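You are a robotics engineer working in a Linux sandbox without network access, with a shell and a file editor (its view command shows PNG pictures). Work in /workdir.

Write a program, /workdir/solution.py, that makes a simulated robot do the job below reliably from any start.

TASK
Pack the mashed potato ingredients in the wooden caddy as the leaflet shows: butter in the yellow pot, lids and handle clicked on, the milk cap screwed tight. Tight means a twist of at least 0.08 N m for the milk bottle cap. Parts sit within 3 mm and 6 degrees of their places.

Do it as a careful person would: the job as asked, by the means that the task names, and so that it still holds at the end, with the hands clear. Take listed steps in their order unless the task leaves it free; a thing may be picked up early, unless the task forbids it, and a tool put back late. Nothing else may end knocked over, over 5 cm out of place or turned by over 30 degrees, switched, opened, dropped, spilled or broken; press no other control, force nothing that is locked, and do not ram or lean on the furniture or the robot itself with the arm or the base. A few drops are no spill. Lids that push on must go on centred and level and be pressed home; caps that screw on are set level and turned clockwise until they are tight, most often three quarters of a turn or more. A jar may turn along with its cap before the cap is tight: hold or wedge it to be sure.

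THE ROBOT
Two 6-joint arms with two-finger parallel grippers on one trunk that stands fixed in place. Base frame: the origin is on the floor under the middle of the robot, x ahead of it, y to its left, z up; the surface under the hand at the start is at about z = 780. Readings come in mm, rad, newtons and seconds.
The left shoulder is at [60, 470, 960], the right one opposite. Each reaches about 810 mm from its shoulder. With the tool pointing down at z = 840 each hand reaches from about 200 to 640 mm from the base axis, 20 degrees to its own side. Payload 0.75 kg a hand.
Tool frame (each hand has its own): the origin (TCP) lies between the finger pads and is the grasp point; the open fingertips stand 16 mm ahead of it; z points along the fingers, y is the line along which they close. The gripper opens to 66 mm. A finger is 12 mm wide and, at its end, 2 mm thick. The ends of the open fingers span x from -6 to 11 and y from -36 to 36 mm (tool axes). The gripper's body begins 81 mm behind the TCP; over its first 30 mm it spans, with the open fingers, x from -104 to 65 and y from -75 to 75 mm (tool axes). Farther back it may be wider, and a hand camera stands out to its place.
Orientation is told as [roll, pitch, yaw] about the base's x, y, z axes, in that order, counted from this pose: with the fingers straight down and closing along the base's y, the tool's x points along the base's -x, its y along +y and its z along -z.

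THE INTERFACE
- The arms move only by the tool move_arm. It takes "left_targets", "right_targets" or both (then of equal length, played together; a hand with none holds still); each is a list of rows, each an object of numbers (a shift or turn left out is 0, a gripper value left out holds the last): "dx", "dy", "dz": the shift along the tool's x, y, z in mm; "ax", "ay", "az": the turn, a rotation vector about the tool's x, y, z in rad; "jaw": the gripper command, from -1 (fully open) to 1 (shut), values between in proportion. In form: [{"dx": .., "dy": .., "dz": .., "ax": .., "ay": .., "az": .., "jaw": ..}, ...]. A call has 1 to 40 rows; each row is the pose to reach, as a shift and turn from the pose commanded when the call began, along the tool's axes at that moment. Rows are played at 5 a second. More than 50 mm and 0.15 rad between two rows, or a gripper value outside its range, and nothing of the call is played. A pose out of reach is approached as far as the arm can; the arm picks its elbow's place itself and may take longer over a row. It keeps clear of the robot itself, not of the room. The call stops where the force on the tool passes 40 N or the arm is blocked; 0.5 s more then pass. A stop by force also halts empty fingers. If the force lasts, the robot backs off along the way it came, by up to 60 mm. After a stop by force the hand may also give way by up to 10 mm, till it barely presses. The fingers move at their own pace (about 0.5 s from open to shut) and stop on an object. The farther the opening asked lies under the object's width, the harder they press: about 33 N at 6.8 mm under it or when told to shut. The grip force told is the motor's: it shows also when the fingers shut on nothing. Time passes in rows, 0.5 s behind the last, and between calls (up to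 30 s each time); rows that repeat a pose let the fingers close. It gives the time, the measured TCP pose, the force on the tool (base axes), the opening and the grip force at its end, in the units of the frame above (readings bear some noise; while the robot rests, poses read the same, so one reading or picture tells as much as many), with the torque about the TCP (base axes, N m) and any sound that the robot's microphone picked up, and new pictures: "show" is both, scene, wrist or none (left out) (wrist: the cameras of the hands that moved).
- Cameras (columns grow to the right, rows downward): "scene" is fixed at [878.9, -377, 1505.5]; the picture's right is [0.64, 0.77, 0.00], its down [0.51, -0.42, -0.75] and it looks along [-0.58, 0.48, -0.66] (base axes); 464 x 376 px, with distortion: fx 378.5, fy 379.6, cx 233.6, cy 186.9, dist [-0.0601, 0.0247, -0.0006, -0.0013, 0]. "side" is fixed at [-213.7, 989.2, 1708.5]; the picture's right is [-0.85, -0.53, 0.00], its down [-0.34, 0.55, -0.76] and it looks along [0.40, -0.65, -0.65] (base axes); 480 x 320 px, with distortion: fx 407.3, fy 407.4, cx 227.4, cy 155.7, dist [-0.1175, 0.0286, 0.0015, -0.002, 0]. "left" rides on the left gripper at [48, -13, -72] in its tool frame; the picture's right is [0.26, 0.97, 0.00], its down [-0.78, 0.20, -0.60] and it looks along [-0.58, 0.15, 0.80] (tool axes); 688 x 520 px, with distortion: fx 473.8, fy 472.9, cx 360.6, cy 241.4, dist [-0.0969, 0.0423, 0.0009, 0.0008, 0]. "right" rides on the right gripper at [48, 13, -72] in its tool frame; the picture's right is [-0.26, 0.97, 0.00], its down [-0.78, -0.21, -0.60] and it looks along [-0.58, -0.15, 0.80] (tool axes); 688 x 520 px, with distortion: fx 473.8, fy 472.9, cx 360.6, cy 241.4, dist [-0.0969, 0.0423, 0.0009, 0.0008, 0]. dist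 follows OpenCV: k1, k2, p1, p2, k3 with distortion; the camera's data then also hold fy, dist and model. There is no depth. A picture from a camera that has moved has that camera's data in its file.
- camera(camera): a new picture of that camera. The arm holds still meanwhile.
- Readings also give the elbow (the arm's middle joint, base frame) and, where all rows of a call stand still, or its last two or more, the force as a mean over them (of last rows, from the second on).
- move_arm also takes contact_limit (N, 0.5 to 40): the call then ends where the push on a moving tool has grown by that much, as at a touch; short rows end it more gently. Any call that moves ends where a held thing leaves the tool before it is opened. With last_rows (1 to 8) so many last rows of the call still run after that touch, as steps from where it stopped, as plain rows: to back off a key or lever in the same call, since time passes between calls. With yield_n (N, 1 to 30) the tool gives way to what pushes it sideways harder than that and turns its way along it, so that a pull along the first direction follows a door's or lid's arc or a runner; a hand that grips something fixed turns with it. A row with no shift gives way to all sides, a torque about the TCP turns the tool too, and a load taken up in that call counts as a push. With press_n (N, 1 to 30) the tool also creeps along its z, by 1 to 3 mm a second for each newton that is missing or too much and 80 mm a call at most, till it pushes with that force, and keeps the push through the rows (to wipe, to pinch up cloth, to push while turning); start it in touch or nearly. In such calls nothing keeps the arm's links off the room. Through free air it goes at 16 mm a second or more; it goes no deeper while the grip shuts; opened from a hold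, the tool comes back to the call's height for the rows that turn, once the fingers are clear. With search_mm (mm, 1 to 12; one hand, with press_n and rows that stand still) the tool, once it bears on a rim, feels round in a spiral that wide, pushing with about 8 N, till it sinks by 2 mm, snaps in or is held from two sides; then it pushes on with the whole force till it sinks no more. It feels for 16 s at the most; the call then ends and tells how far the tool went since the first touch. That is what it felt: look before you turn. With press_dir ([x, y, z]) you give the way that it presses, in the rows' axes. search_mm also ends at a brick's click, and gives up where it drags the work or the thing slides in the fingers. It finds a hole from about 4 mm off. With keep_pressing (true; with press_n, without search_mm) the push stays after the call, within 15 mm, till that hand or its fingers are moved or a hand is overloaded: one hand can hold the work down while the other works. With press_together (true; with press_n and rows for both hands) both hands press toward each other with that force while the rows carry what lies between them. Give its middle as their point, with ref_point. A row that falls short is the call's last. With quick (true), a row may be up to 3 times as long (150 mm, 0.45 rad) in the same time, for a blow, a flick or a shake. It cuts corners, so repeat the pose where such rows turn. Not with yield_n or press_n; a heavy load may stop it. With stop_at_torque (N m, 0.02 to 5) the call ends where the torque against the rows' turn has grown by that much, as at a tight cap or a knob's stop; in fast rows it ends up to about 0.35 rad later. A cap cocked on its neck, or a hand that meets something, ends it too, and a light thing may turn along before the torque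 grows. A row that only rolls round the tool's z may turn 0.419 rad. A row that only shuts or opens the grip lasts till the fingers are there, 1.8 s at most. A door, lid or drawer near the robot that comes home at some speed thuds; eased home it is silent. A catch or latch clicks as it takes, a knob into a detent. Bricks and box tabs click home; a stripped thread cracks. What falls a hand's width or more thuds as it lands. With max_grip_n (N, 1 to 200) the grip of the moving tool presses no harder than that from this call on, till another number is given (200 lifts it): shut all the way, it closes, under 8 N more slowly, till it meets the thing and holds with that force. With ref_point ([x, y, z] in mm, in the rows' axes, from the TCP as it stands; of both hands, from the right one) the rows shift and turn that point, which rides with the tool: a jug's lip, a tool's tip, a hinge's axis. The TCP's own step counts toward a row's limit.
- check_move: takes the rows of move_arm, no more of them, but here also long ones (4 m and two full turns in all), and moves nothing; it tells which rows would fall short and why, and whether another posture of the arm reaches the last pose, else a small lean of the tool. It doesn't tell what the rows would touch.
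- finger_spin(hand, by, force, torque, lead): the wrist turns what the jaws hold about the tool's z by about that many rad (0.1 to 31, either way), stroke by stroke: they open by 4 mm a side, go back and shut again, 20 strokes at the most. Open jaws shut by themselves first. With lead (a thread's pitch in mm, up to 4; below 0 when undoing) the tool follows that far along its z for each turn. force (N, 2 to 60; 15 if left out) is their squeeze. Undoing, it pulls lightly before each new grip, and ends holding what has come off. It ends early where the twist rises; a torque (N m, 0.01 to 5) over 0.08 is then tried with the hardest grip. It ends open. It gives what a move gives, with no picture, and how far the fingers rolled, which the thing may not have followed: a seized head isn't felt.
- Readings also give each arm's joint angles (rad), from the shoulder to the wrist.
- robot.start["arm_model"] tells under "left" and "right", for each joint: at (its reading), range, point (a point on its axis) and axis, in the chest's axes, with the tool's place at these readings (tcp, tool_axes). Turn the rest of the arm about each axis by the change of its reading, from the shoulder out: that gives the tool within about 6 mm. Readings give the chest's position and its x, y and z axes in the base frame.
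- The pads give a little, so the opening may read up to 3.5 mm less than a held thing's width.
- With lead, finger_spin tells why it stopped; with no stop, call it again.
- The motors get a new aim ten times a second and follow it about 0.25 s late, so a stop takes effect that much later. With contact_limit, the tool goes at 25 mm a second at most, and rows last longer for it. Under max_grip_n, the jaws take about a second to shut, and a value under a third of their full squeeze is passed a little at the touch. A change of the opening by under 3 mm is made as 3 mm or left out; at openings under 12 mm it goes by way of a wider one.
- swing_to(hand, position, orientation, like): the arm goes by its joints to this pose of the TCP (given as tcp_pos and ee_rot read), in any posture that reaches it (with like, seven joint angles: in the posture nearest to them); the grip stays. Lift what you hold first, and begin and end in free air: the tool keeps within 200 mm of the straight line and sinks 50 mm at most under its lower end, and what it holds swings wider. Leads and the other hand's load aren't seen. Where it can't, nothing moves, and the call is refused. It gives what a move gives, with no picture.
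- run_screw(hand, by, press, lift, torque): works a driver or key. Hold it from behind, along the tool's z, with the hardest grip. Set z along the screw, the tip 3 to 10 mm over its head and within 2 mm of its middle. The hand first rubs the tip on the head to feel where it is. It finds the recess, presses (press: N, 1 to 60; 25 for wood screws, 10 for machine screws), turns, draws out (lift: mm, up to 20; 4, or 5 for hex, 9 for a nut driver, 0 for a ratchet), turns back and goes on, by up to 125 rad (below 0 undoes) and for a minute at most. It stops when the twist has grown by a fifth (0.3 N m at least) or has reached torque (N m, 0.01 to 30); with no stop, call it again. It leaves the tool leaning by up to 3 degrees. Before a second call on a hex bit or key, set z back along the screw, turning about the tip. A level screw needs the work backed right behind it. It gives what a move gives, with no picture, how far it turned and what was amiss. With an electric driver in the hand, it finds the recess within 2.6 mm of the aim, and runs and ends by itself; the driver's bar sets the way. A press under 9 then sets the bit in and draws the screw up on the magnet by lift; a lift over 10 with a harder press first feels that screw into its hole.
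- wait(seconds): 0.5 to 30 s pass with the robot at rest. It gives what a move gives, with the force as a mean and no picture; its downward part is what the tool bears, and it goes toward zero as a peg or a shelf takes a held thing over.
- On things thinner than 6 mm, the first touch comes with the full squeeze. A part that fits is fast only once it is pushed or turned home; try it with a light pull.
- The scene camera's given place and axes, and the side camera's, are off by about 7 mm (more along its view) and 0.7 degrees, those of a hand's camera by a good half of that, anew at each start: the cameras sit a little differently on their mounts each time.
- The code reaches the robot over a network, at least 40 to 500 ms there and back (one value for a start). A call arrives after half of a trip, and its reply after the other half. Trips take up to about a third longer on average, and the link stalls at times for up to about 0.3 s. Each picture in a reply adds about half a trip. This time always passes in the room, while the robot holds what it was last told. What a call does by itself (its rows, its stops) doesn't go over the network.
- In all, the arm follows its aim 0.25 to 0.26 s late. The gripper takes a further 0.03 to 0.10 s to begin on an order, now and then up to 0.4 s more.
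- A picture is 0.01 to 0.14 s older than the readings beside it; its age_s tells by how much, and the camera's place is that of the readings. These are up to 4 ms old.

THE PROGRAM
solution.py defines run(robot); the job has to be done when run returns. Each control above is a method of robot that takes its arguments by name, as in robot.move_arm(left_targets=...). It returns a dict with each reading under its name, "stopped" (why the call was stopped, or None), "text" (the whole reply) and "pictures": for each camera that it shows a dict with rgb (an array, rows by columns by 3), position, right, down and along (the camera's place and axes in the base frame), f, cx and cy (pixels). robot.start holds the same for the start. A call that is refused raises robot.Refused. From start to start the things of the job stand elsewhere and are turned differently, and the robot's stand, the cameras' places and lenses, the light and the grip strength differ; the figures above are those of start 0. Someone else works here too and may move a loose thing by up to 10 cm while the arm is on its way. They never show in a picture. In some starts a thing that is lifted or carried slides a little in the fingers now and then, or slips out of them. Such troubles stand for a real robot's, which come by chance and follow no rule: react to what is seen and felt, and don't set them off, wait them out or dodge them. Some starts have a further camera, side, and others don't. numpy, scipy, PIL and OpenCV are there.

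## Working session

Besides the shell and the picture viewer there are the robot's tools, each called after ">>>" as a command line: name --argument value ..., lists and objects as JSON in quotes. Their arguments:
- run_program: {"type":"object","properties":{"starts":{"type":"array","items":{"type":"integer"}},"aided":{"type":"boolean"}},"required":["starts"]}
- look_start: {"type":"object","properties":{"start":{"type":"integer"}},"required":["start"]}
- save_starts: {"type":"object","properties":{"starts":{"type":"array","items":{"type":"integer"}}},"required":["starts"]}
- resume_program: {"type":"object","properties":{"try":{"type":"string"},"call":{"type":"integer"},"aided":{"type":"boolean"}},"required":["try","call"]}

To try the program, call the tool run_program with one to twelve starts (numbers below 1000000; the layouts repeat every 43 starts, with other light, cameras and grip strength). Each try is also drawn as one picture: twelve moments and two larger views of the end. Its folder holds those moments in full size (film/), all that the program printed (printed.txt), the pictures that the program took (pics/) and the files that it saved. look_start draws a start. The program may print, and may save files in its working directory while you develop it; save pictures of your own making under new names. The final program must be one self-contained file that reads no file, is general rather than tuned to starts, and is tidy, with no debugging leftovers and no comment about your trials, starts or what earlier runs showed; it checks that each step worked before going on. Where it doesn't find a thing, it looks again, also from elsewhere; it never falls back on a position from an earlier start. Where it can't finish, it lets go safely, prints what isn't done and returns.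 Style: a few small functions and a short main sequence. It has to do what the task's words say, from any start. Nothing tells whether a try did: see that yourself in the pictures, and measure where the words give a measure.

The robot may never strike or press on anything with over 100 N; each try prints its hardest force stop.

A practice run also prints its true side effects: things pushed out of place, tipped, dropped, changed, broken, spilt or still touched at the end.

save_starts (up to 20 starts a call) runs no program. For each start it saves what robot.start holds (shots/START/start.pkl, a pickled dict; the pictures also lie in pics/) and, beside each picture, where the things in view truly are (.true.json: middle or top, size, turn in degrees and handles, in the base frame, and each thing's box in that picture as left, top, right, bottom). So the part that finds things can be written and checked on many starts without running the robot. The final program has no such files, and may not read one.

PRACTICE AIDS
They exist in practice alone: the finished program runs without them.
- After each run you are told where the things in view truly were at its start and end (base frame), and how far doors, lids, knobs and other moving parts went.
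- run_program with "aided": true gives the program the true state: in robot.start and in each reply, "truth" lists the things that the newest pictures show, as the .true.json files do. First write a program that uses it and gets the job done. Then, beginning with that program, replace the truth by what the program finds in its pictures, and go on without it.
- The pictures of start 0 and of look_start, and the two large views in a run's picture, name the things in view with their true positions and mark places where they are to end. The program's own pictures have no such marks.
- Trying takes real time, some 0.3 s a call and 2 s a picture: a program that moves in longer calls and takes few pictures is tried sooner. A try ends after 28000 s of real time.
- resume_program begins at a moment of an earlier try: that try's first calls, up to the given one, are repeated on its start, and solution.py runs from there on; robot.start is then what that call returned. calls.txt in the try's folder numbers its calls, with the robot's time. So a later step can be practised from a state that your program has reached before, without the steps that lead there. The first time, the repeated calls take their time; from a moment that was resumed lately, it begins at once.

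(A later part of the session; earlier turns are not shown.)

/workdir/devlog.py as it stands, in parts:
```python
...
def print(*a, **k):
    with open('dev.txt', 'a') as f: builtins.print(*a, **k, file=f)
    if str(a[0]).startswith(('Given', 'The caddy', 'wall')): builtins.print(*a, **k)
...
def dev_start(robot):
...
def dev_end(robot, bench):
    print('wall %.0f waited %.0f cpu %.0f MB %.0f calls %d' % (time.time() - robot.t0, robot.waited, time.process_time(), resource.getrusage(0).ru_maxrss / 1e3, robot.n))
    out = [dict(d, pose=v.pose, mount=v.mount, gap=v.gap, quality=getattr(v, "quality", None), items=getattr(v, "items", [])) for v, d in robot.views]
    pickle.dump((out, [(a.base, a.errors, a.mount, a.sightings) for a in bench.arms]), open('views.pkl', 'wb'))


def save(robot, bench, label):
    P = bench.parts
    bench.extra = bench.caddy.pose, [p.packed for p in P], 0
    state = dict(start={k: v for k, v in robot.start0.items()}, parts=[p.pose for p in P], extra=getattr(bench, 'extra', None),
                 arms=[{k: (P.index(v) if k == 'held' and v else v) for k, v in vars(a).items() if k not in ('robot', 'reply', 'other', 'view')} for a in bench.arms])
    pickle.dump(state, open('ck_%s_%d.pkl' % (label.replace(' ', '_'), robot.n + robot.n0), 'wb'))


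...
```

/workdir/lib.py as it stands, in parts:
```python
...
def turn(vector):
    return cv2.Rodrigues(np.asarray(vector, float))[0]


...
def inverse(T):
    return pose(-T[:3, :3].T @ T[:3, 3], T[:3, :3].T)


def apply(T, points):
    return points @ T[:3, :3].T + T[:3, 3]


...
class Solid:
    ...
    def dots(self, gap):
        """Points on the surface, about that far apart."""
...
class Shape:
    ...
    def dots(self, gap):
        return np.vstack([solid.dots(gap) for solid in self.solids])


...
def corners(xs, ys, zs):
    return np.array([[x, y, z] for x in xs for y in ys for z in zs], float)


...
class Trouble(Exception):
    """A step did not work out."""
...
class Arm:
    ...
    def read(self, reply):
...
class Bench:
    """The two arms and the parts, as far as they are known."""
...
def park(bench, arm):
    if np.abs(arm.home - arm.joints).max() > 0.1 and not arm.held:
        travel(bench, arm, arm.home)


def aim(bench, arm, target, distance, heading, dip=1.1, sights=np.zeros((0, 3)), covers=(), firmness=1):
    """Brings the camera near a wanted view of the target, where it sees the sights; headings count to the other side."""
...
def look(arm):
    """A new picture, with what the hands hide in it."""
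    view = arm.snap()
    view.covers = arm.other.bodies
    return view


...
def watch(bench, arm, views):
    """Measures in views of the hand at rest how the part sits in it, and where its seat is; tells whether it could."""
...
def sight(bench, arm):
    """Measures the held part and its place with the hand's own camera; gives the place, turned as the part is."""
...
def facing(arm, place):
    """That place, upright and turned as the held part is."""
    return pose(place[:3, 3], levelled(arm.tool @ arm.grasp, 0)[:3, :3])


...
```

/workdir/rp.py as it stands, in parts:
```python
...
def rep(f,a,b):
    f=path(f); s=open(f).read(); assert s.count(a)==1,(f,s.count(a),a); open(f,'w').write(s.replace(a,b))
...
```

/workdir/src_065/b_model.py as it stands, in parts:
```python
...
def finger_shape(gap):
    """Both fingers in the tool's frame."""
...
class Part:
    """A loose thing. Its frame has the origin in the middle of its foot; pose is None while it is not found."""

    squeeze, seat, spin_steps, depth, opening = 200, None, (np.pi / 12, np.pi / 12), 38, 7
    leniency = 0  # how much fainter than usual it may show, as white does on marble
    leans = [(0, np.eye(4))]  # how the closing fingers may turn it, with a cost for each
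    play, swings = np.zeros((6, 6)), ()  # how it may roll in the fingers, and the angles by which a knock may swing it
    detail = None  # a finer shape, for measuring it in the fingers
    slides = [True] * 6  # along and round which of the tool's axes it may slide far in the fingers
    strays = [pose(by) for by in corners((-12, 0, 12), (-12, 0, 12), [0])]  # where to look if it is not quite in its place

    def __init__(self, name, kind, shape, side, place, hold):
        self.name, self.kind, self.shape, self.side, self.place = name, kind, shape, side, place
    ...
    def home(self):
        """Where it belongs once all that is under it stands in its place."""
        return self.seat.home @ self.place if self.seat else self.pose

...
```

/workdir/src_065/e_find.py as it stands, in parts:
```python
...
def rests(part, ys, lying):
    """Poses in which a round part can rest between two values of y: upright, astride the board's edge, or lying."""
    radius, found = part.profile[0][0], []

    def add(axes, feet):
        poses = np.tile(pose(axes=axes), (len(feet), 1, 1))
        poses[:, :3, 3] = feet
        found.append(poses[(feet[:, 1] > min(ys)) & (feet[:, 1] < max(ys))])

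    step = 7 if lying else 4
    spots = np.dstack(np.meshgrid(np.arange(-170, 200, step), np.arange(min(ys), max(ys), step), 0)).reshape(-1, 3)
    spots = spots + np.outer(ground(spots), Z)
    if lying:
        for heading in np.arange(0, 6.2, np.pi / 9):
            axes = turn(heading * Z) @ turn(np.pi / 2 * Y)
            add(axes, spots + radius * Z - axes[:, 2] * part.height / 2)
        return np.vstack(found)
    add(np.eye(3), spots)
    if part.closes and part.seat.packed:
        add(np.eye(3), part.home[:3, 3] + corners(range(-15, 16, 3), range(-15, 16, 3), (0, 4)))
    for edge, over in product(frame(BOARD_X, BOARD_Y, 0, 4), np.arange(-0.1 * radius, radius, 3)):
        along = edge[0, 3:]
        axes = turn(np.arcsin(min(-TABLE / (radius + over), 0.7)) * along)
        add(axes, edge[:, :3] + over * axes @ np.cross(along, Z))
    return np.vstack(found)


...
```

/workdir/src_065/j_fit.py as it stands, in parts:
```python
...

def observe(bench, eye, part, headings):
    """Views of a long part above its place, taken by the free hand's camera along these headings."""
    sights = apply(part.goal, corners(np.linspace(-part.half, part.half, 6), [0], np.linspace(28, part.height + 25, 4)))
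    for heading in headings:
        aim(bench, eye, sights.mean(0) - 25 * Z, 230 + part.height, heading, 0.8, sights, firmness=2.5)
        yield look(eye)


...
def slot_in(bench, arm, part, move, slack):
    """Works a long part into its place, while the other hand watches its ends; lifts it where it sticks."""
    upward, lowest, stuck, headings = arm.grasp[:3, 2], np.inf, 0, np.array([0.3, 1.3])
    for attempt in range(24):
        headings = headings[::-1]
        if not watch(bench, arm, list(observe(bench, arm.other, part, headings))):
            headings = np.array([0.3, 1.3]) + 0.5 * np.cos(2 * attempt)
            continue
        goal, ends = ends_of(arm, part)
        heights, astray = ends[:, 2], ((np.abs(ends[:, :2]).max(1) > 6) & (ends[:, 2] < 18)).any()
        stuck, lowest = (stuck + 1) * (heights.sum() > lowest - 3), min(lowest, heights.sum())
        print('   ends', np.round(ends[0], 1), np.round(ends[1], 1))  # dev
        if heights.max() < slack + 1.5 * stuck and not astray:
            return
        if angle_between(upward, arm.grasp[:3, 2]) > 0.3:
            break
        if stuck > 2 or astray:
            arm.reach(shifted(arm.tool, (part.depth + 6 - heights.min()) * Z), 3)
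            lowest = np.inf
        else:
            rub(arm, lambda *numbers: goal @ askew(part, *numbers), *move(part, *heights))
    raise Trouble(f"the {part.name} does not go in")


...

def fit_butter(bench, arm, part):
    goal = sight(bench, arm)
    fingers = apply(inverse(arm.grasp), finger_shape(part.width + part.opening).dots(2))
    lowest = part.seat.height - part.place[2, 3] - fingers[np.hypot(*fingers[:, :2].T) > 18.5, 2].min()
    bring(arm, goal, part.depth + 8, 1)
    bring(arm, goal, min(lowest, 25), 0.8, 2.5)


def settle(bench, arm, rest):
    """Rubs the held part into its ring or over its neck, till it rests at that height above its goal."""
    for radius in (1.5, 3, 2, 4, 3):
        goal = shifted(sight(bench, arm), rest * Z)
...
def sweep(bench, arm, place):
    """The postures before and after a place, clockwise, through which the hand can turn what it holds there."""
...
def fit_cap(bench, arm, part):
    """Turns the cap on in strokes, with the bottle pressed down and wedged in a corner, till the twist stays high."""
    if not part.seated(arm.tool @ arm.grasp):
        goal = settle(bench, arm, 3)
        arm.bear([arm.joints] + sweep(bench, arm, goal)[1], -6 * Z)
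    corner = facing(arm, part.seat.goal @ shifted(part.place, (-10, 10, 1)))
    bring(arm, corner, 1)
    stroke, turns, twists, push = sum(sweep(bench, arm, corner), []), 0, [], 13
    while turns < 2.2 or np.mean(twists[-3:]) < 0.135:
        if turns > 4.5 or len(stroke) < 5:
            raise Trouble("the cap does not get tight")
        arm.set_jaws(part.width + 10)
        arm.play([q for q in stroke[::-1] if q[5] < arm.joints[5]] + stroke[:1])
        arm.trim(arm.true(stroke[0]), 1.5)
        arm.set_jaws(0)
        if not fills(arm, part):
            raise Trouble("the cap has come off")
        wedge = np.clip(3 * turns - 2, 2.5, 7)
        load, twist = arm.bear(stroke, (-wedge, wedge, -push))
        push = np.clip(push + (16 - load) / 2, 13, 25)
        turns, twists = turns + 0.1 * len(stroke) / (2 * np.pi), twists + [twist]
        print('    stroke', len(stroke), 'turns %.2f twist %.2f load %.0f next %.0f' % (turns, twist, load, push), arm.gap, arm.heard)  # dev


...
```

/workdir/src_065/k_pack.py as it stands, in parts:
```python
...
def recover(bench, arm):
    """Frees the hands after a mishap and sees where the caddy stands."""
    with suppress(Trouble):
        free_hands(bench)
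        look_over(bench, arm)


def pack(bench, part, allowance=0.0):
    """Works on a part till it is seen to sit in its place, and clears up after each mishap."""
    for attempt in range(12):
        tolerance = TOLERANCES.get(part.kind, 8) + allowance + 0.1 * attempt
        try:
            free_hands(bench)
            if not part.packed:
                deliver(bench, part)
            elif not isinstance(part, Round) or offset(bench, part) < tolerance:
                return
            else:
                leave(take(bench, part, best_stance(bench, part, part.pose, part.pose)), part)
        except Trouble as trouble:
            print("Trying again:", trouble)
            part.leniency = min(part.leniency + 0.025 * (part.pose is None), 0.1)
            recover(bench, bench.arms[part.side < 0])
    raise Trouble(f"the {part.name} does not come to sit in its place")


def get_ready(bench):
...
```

View /workdir/v/a.png

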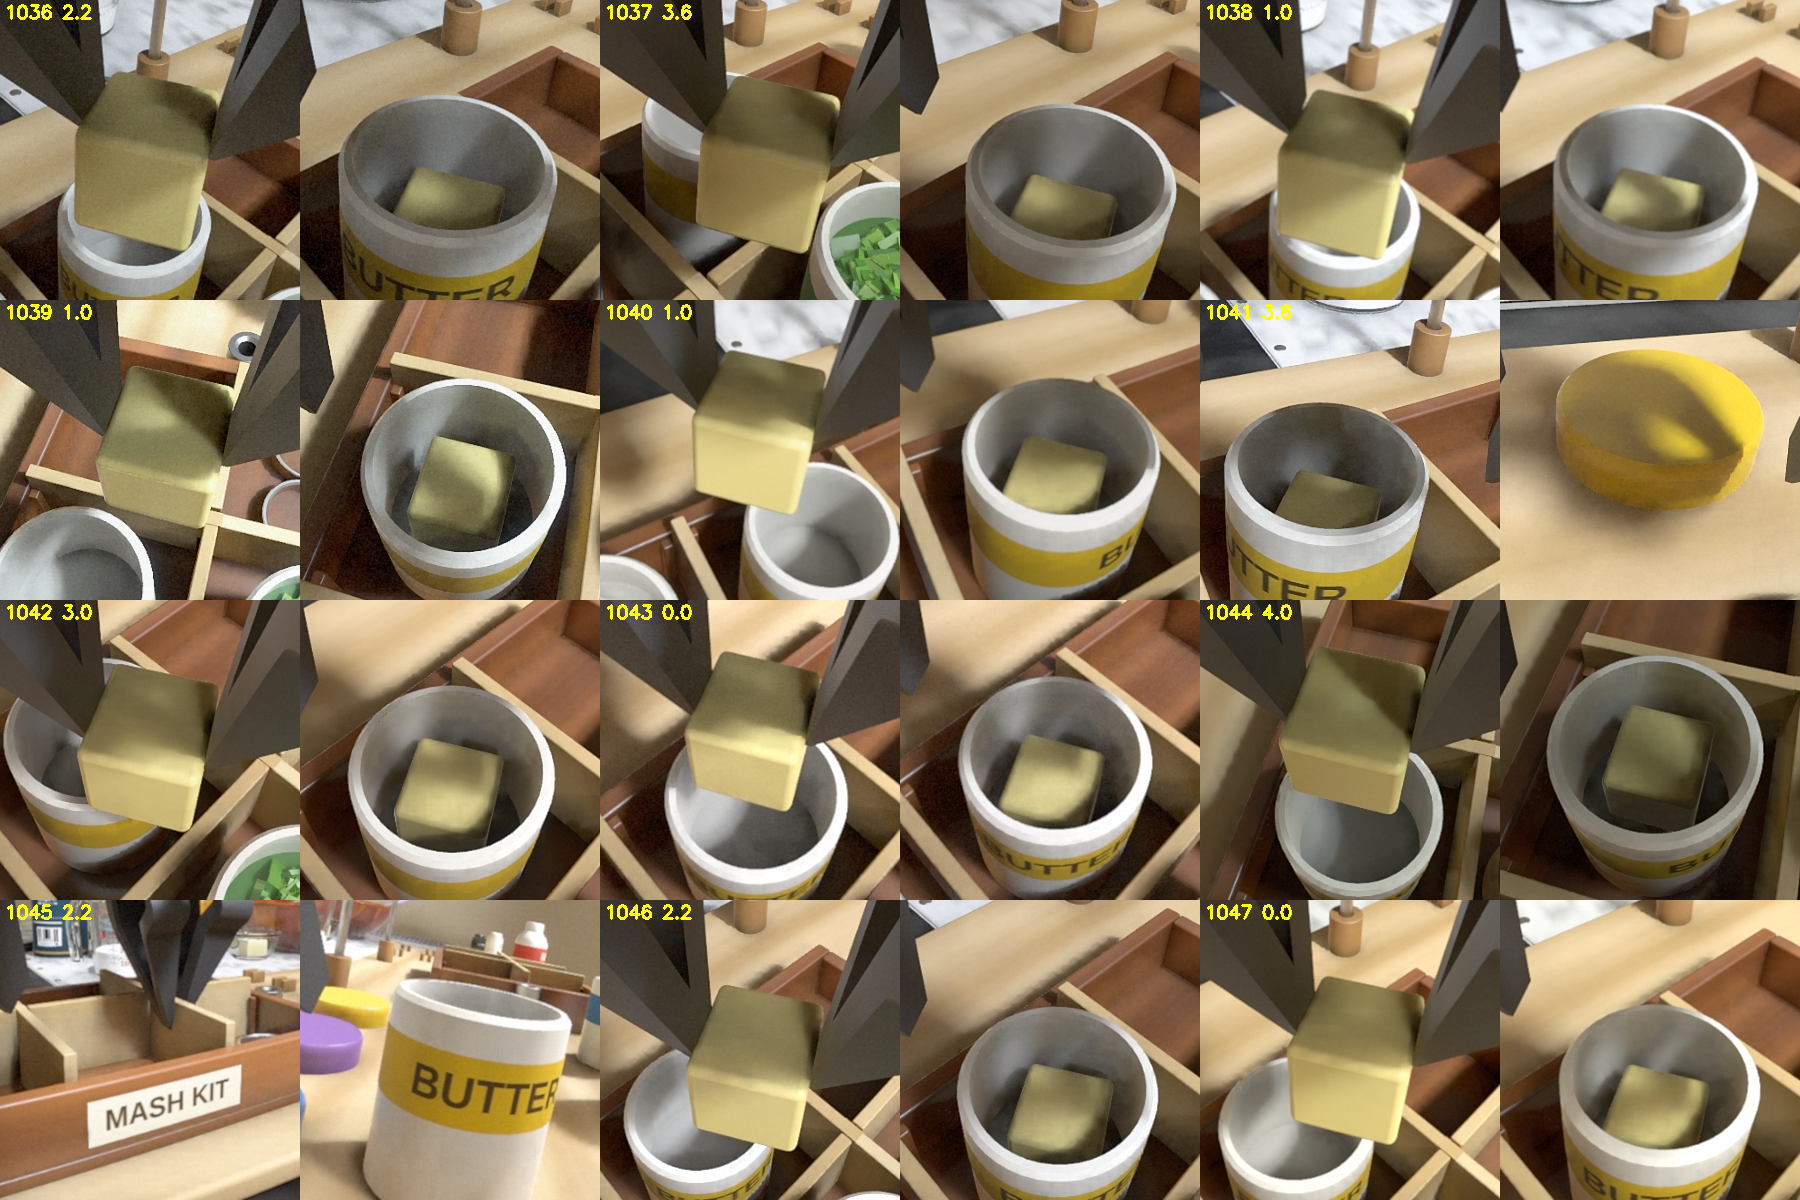

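```bash
cd /workdir && cat rp.py && python3 - <<'E'
from rp import rep
rep('src/j_fit.py','''def observe(bench, eye, part, headings):
    """Views of a long part above its place, taken by the free hand's camera along these headings."""
    sights = apply(part.goal, corners(np.linspace(-part.half, part.half, 6), [0], np.linspace(28, part.height + 25, 4)))
    for heading in headings:
        aim(bench, eye, sights.mean(0) - 25 * Z, 230 + part.height, heading, 0.8, sights, firmness=2.5)
        yield look(eye)
''','''def observe(bench, eye, sights, distance, headings):
    """Views of some points above the caddy, taken by the free hand's camera along these headings."""
    for heading in headings:
        aim(bench, eye, sights.mean(0) - 25 * Z, distance, heading, 0.8, sights, firmness=2.5)
        yield look(eye)
''')
rep('src/j_fit.py','''        headings = headings[::-1]
        if not watch(bench, arm, list(observe(bench, arm.other, part, headings))):
''','''        headings, sights = headings[::-1], apply(part.goal, span)
        if not watch(bench, arm, list(observe(bench, arm.other, sights, 230 + part.height, headings))):
''')
rep('src/j_fit.py','''    upward, lowest, stuck, headings = arm.grasp[:3, 2], np.inf, 0, np.array([0.3, 1.3])
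''','''    upward, lowest, stuck, headings = arm.grasp[:3, 2], np.inf, 0, np.array([0.3, 1.3])
    span = corners(np.linspace(-part.half, part.half, 6), [0], np.linspace(28, part.height + 25, 4))
''')
rep('src/j_fit.py','''def fit_butter(bench, arm, part):
    goal = sight(bench, arm)
    fingers = apply(inverse(arm.grasp), finger_shape(part.width + part.opening).dots(2))
    lowest = part.seat.height - part.place[2, 3] - fingers[np.hypot(*fingers[:, :2].T) > 18.5, 2].min()
''','''def fit_butter(bench, arm, part):
    """The fingers don't reach the pot's floor, and a cube that falls askew jumps aside, so both hands measure its lean."""
    sight(bench, arm)
    with suppress(Trouble):
        sights = apply(arm.tool @ arm.grasp, corners((-12, 12), (-12, 12), (0, 12)))
        watch(bench, arm, list(observe(bench, arm.other, sights, 190, (0.3, 1.3))))
    park(bench, arm.other)
    goal = facing(arm, part.goal)
    fingers = apply(inverse(arm.grasp), finger_shape(part.width + part.opening).dots(2))
    lowest = part.seat.height - part.place[2, 3] - fingers[np.hypot(*fingers[:, :2].T) > 19.5, 2].min()
''')
rep('src/j_fit.py','''        goal = settle(bench, arm, 3)
        arm.bear''','''        goal, part.turns = settle(bench, arm, 3), 0
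        arm.bear''')
rep('src/j_fit.py','''    stroke, turns, twists, push = sum(sweep(bench, arm, corner), []), 0, [], 13
    while turns < 2.2 or np.mean(twists[-3:]) < 0.135:
        if turns > 4.5 or len(stroke) < 5:
''','''    stroke, part.turns, twists, push = sum(sweep(bench, arm, corner), []), min(part.turns, 1.2), [], 13
    while part.turns < 2.2 or np.mean(twists[-3:]) < 0.135:
        if part.turns > 4.5 or len(stroke) < 5:
''')
rep('src/j_fit.py','''            raise Trouble("the cap has come off")
        wedge = np.clip(3 * turns - 2, 2.5, 7)
''','''            raise Trouble("the cap is no longer between the fingers")
        wedge = np.clip(3 * part.turns - 2, 2.5, 7)
''')
rep('src/j_fit.py','''        turns, twists = turns + 0.1 * len(stroke) / (2 * np.pi), twists + [twist]
        print('    stroke', len(stroke), 'turns %.2f twist %.2f load %.0f next %.0f' % (turns,''','''        part.turns, twists = part.turns + 0.1 * len(stroke) / (2 * np.pi), twists + [twist]
        print('    stroke', len(stroke), 'turns %.2f twist %.2f load %.0f next %.0f' % (part.turns,''')
rep('src/b_model.py','''    leniency = 0  # how much fainter''','''    turns = 0  # how far it has been screwed on
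    leniency = 0  # how much fainter''')
rep('src/k_pack.py','''            recover(bench, bench.arms[part.side < 0])
    raise''','''            recover(bench, bench.arms[part.side < 0])
            if part.kind == "cap" and part.pose is None:
                pack(bench, part.seat)  # the bottle may have tipped over, cap and all
    raise''')
rep('src/e_find.py','''    """Poses in which a round part can rest between two values of y: upright, astride the board's edge, or lying."""''',
'''    """Where a round part can rest between two values of y: upright, astride the board's edge, leaning or lying."""''')
rep('src/e_find.py','''            add(axes, spots + radius * Z - axes[:, 2] * part.height / 2)
''','''            add(axes, spots + radius * Z - axes[:, 2] * part.height / 2)
            for lean in np.arange(0.2, 0.7, 0.1) if part.kind == "bottle" else ():
                add(turn(heading * Z) @ turn(lean * Y), part.home[:3, 3] + about([radius * np.sin(lean)]))
''')
rep('src/e_find.py','''    radius, found = part.profile[0][0], []
''','''    radius, about, found = part.profile[0][0], partial(corners, range(-15, 16, 3), range(-15, 16, 3)), []
''')
rep('src/e_find.py','''part.home[:3, 3] + corners(range(-15, 16, 3), range(-15, 16, 3), (0, 4)))''','''part.home[:3, 3] + about((0, 4)))''')
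E
cat > build.sh <<'E'
#!/bin/bash
# dev build: the helpers and the test are read from files of their own
cd /workdir
cat src/*.py > lib.py
cp lib.py solution.py
cat devlog.py "$@" > devtest.py
echo "exec(open('/workdir/devtest.py').read())" >> solution.py
python3 -m py_compile solution.py devtest.py && wc -l solution.py
E
cat > t_j.py <<'E'


WALL = 2000


def run(robot):
    robot = dev_start(robot); bench = Bench(robot)
    named = {part.name: part for part in bench.parts}
    try:
        get_ready(bench)
        for part in (named['yellow pot'], named['butter']):
            save(robot, bench, part.name)
            pack(bench, part)
        print("The caddy has its butter.")
    except Trouble as t:
        print("Given up", t)
    finally:
        dev_end(robot, bench)
E
./build.sh t_j.py; diff -r src src_065 | grep -c '^[<>]'
```

```text
def path(f): return '/workdir/src/'+f if not f.startswith(('/','t_')) and f[1]=='_' else f
def rep(f,a,b):
    f=path(f); s=open(f).read(); assert s.count(a)==1,(f,s.count(a),a); open(f,'w').write(s.replace(a,b))
def cut(f,a,b,new):
    f=path(f); s=open(f).read(); i=s.index(a); j=s.index(b,i) if b else len(s); open(f,'w').write(s[:i]+new+s[j:])
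2097 solution.py
49
```

>>> save_starts --starts '[1046]'

```text
shots/1046: start.pkl, pics/000_scene.true.json, pics/000_right.true.json, pics/000_left.true.json, pics/000_side.true.json
```

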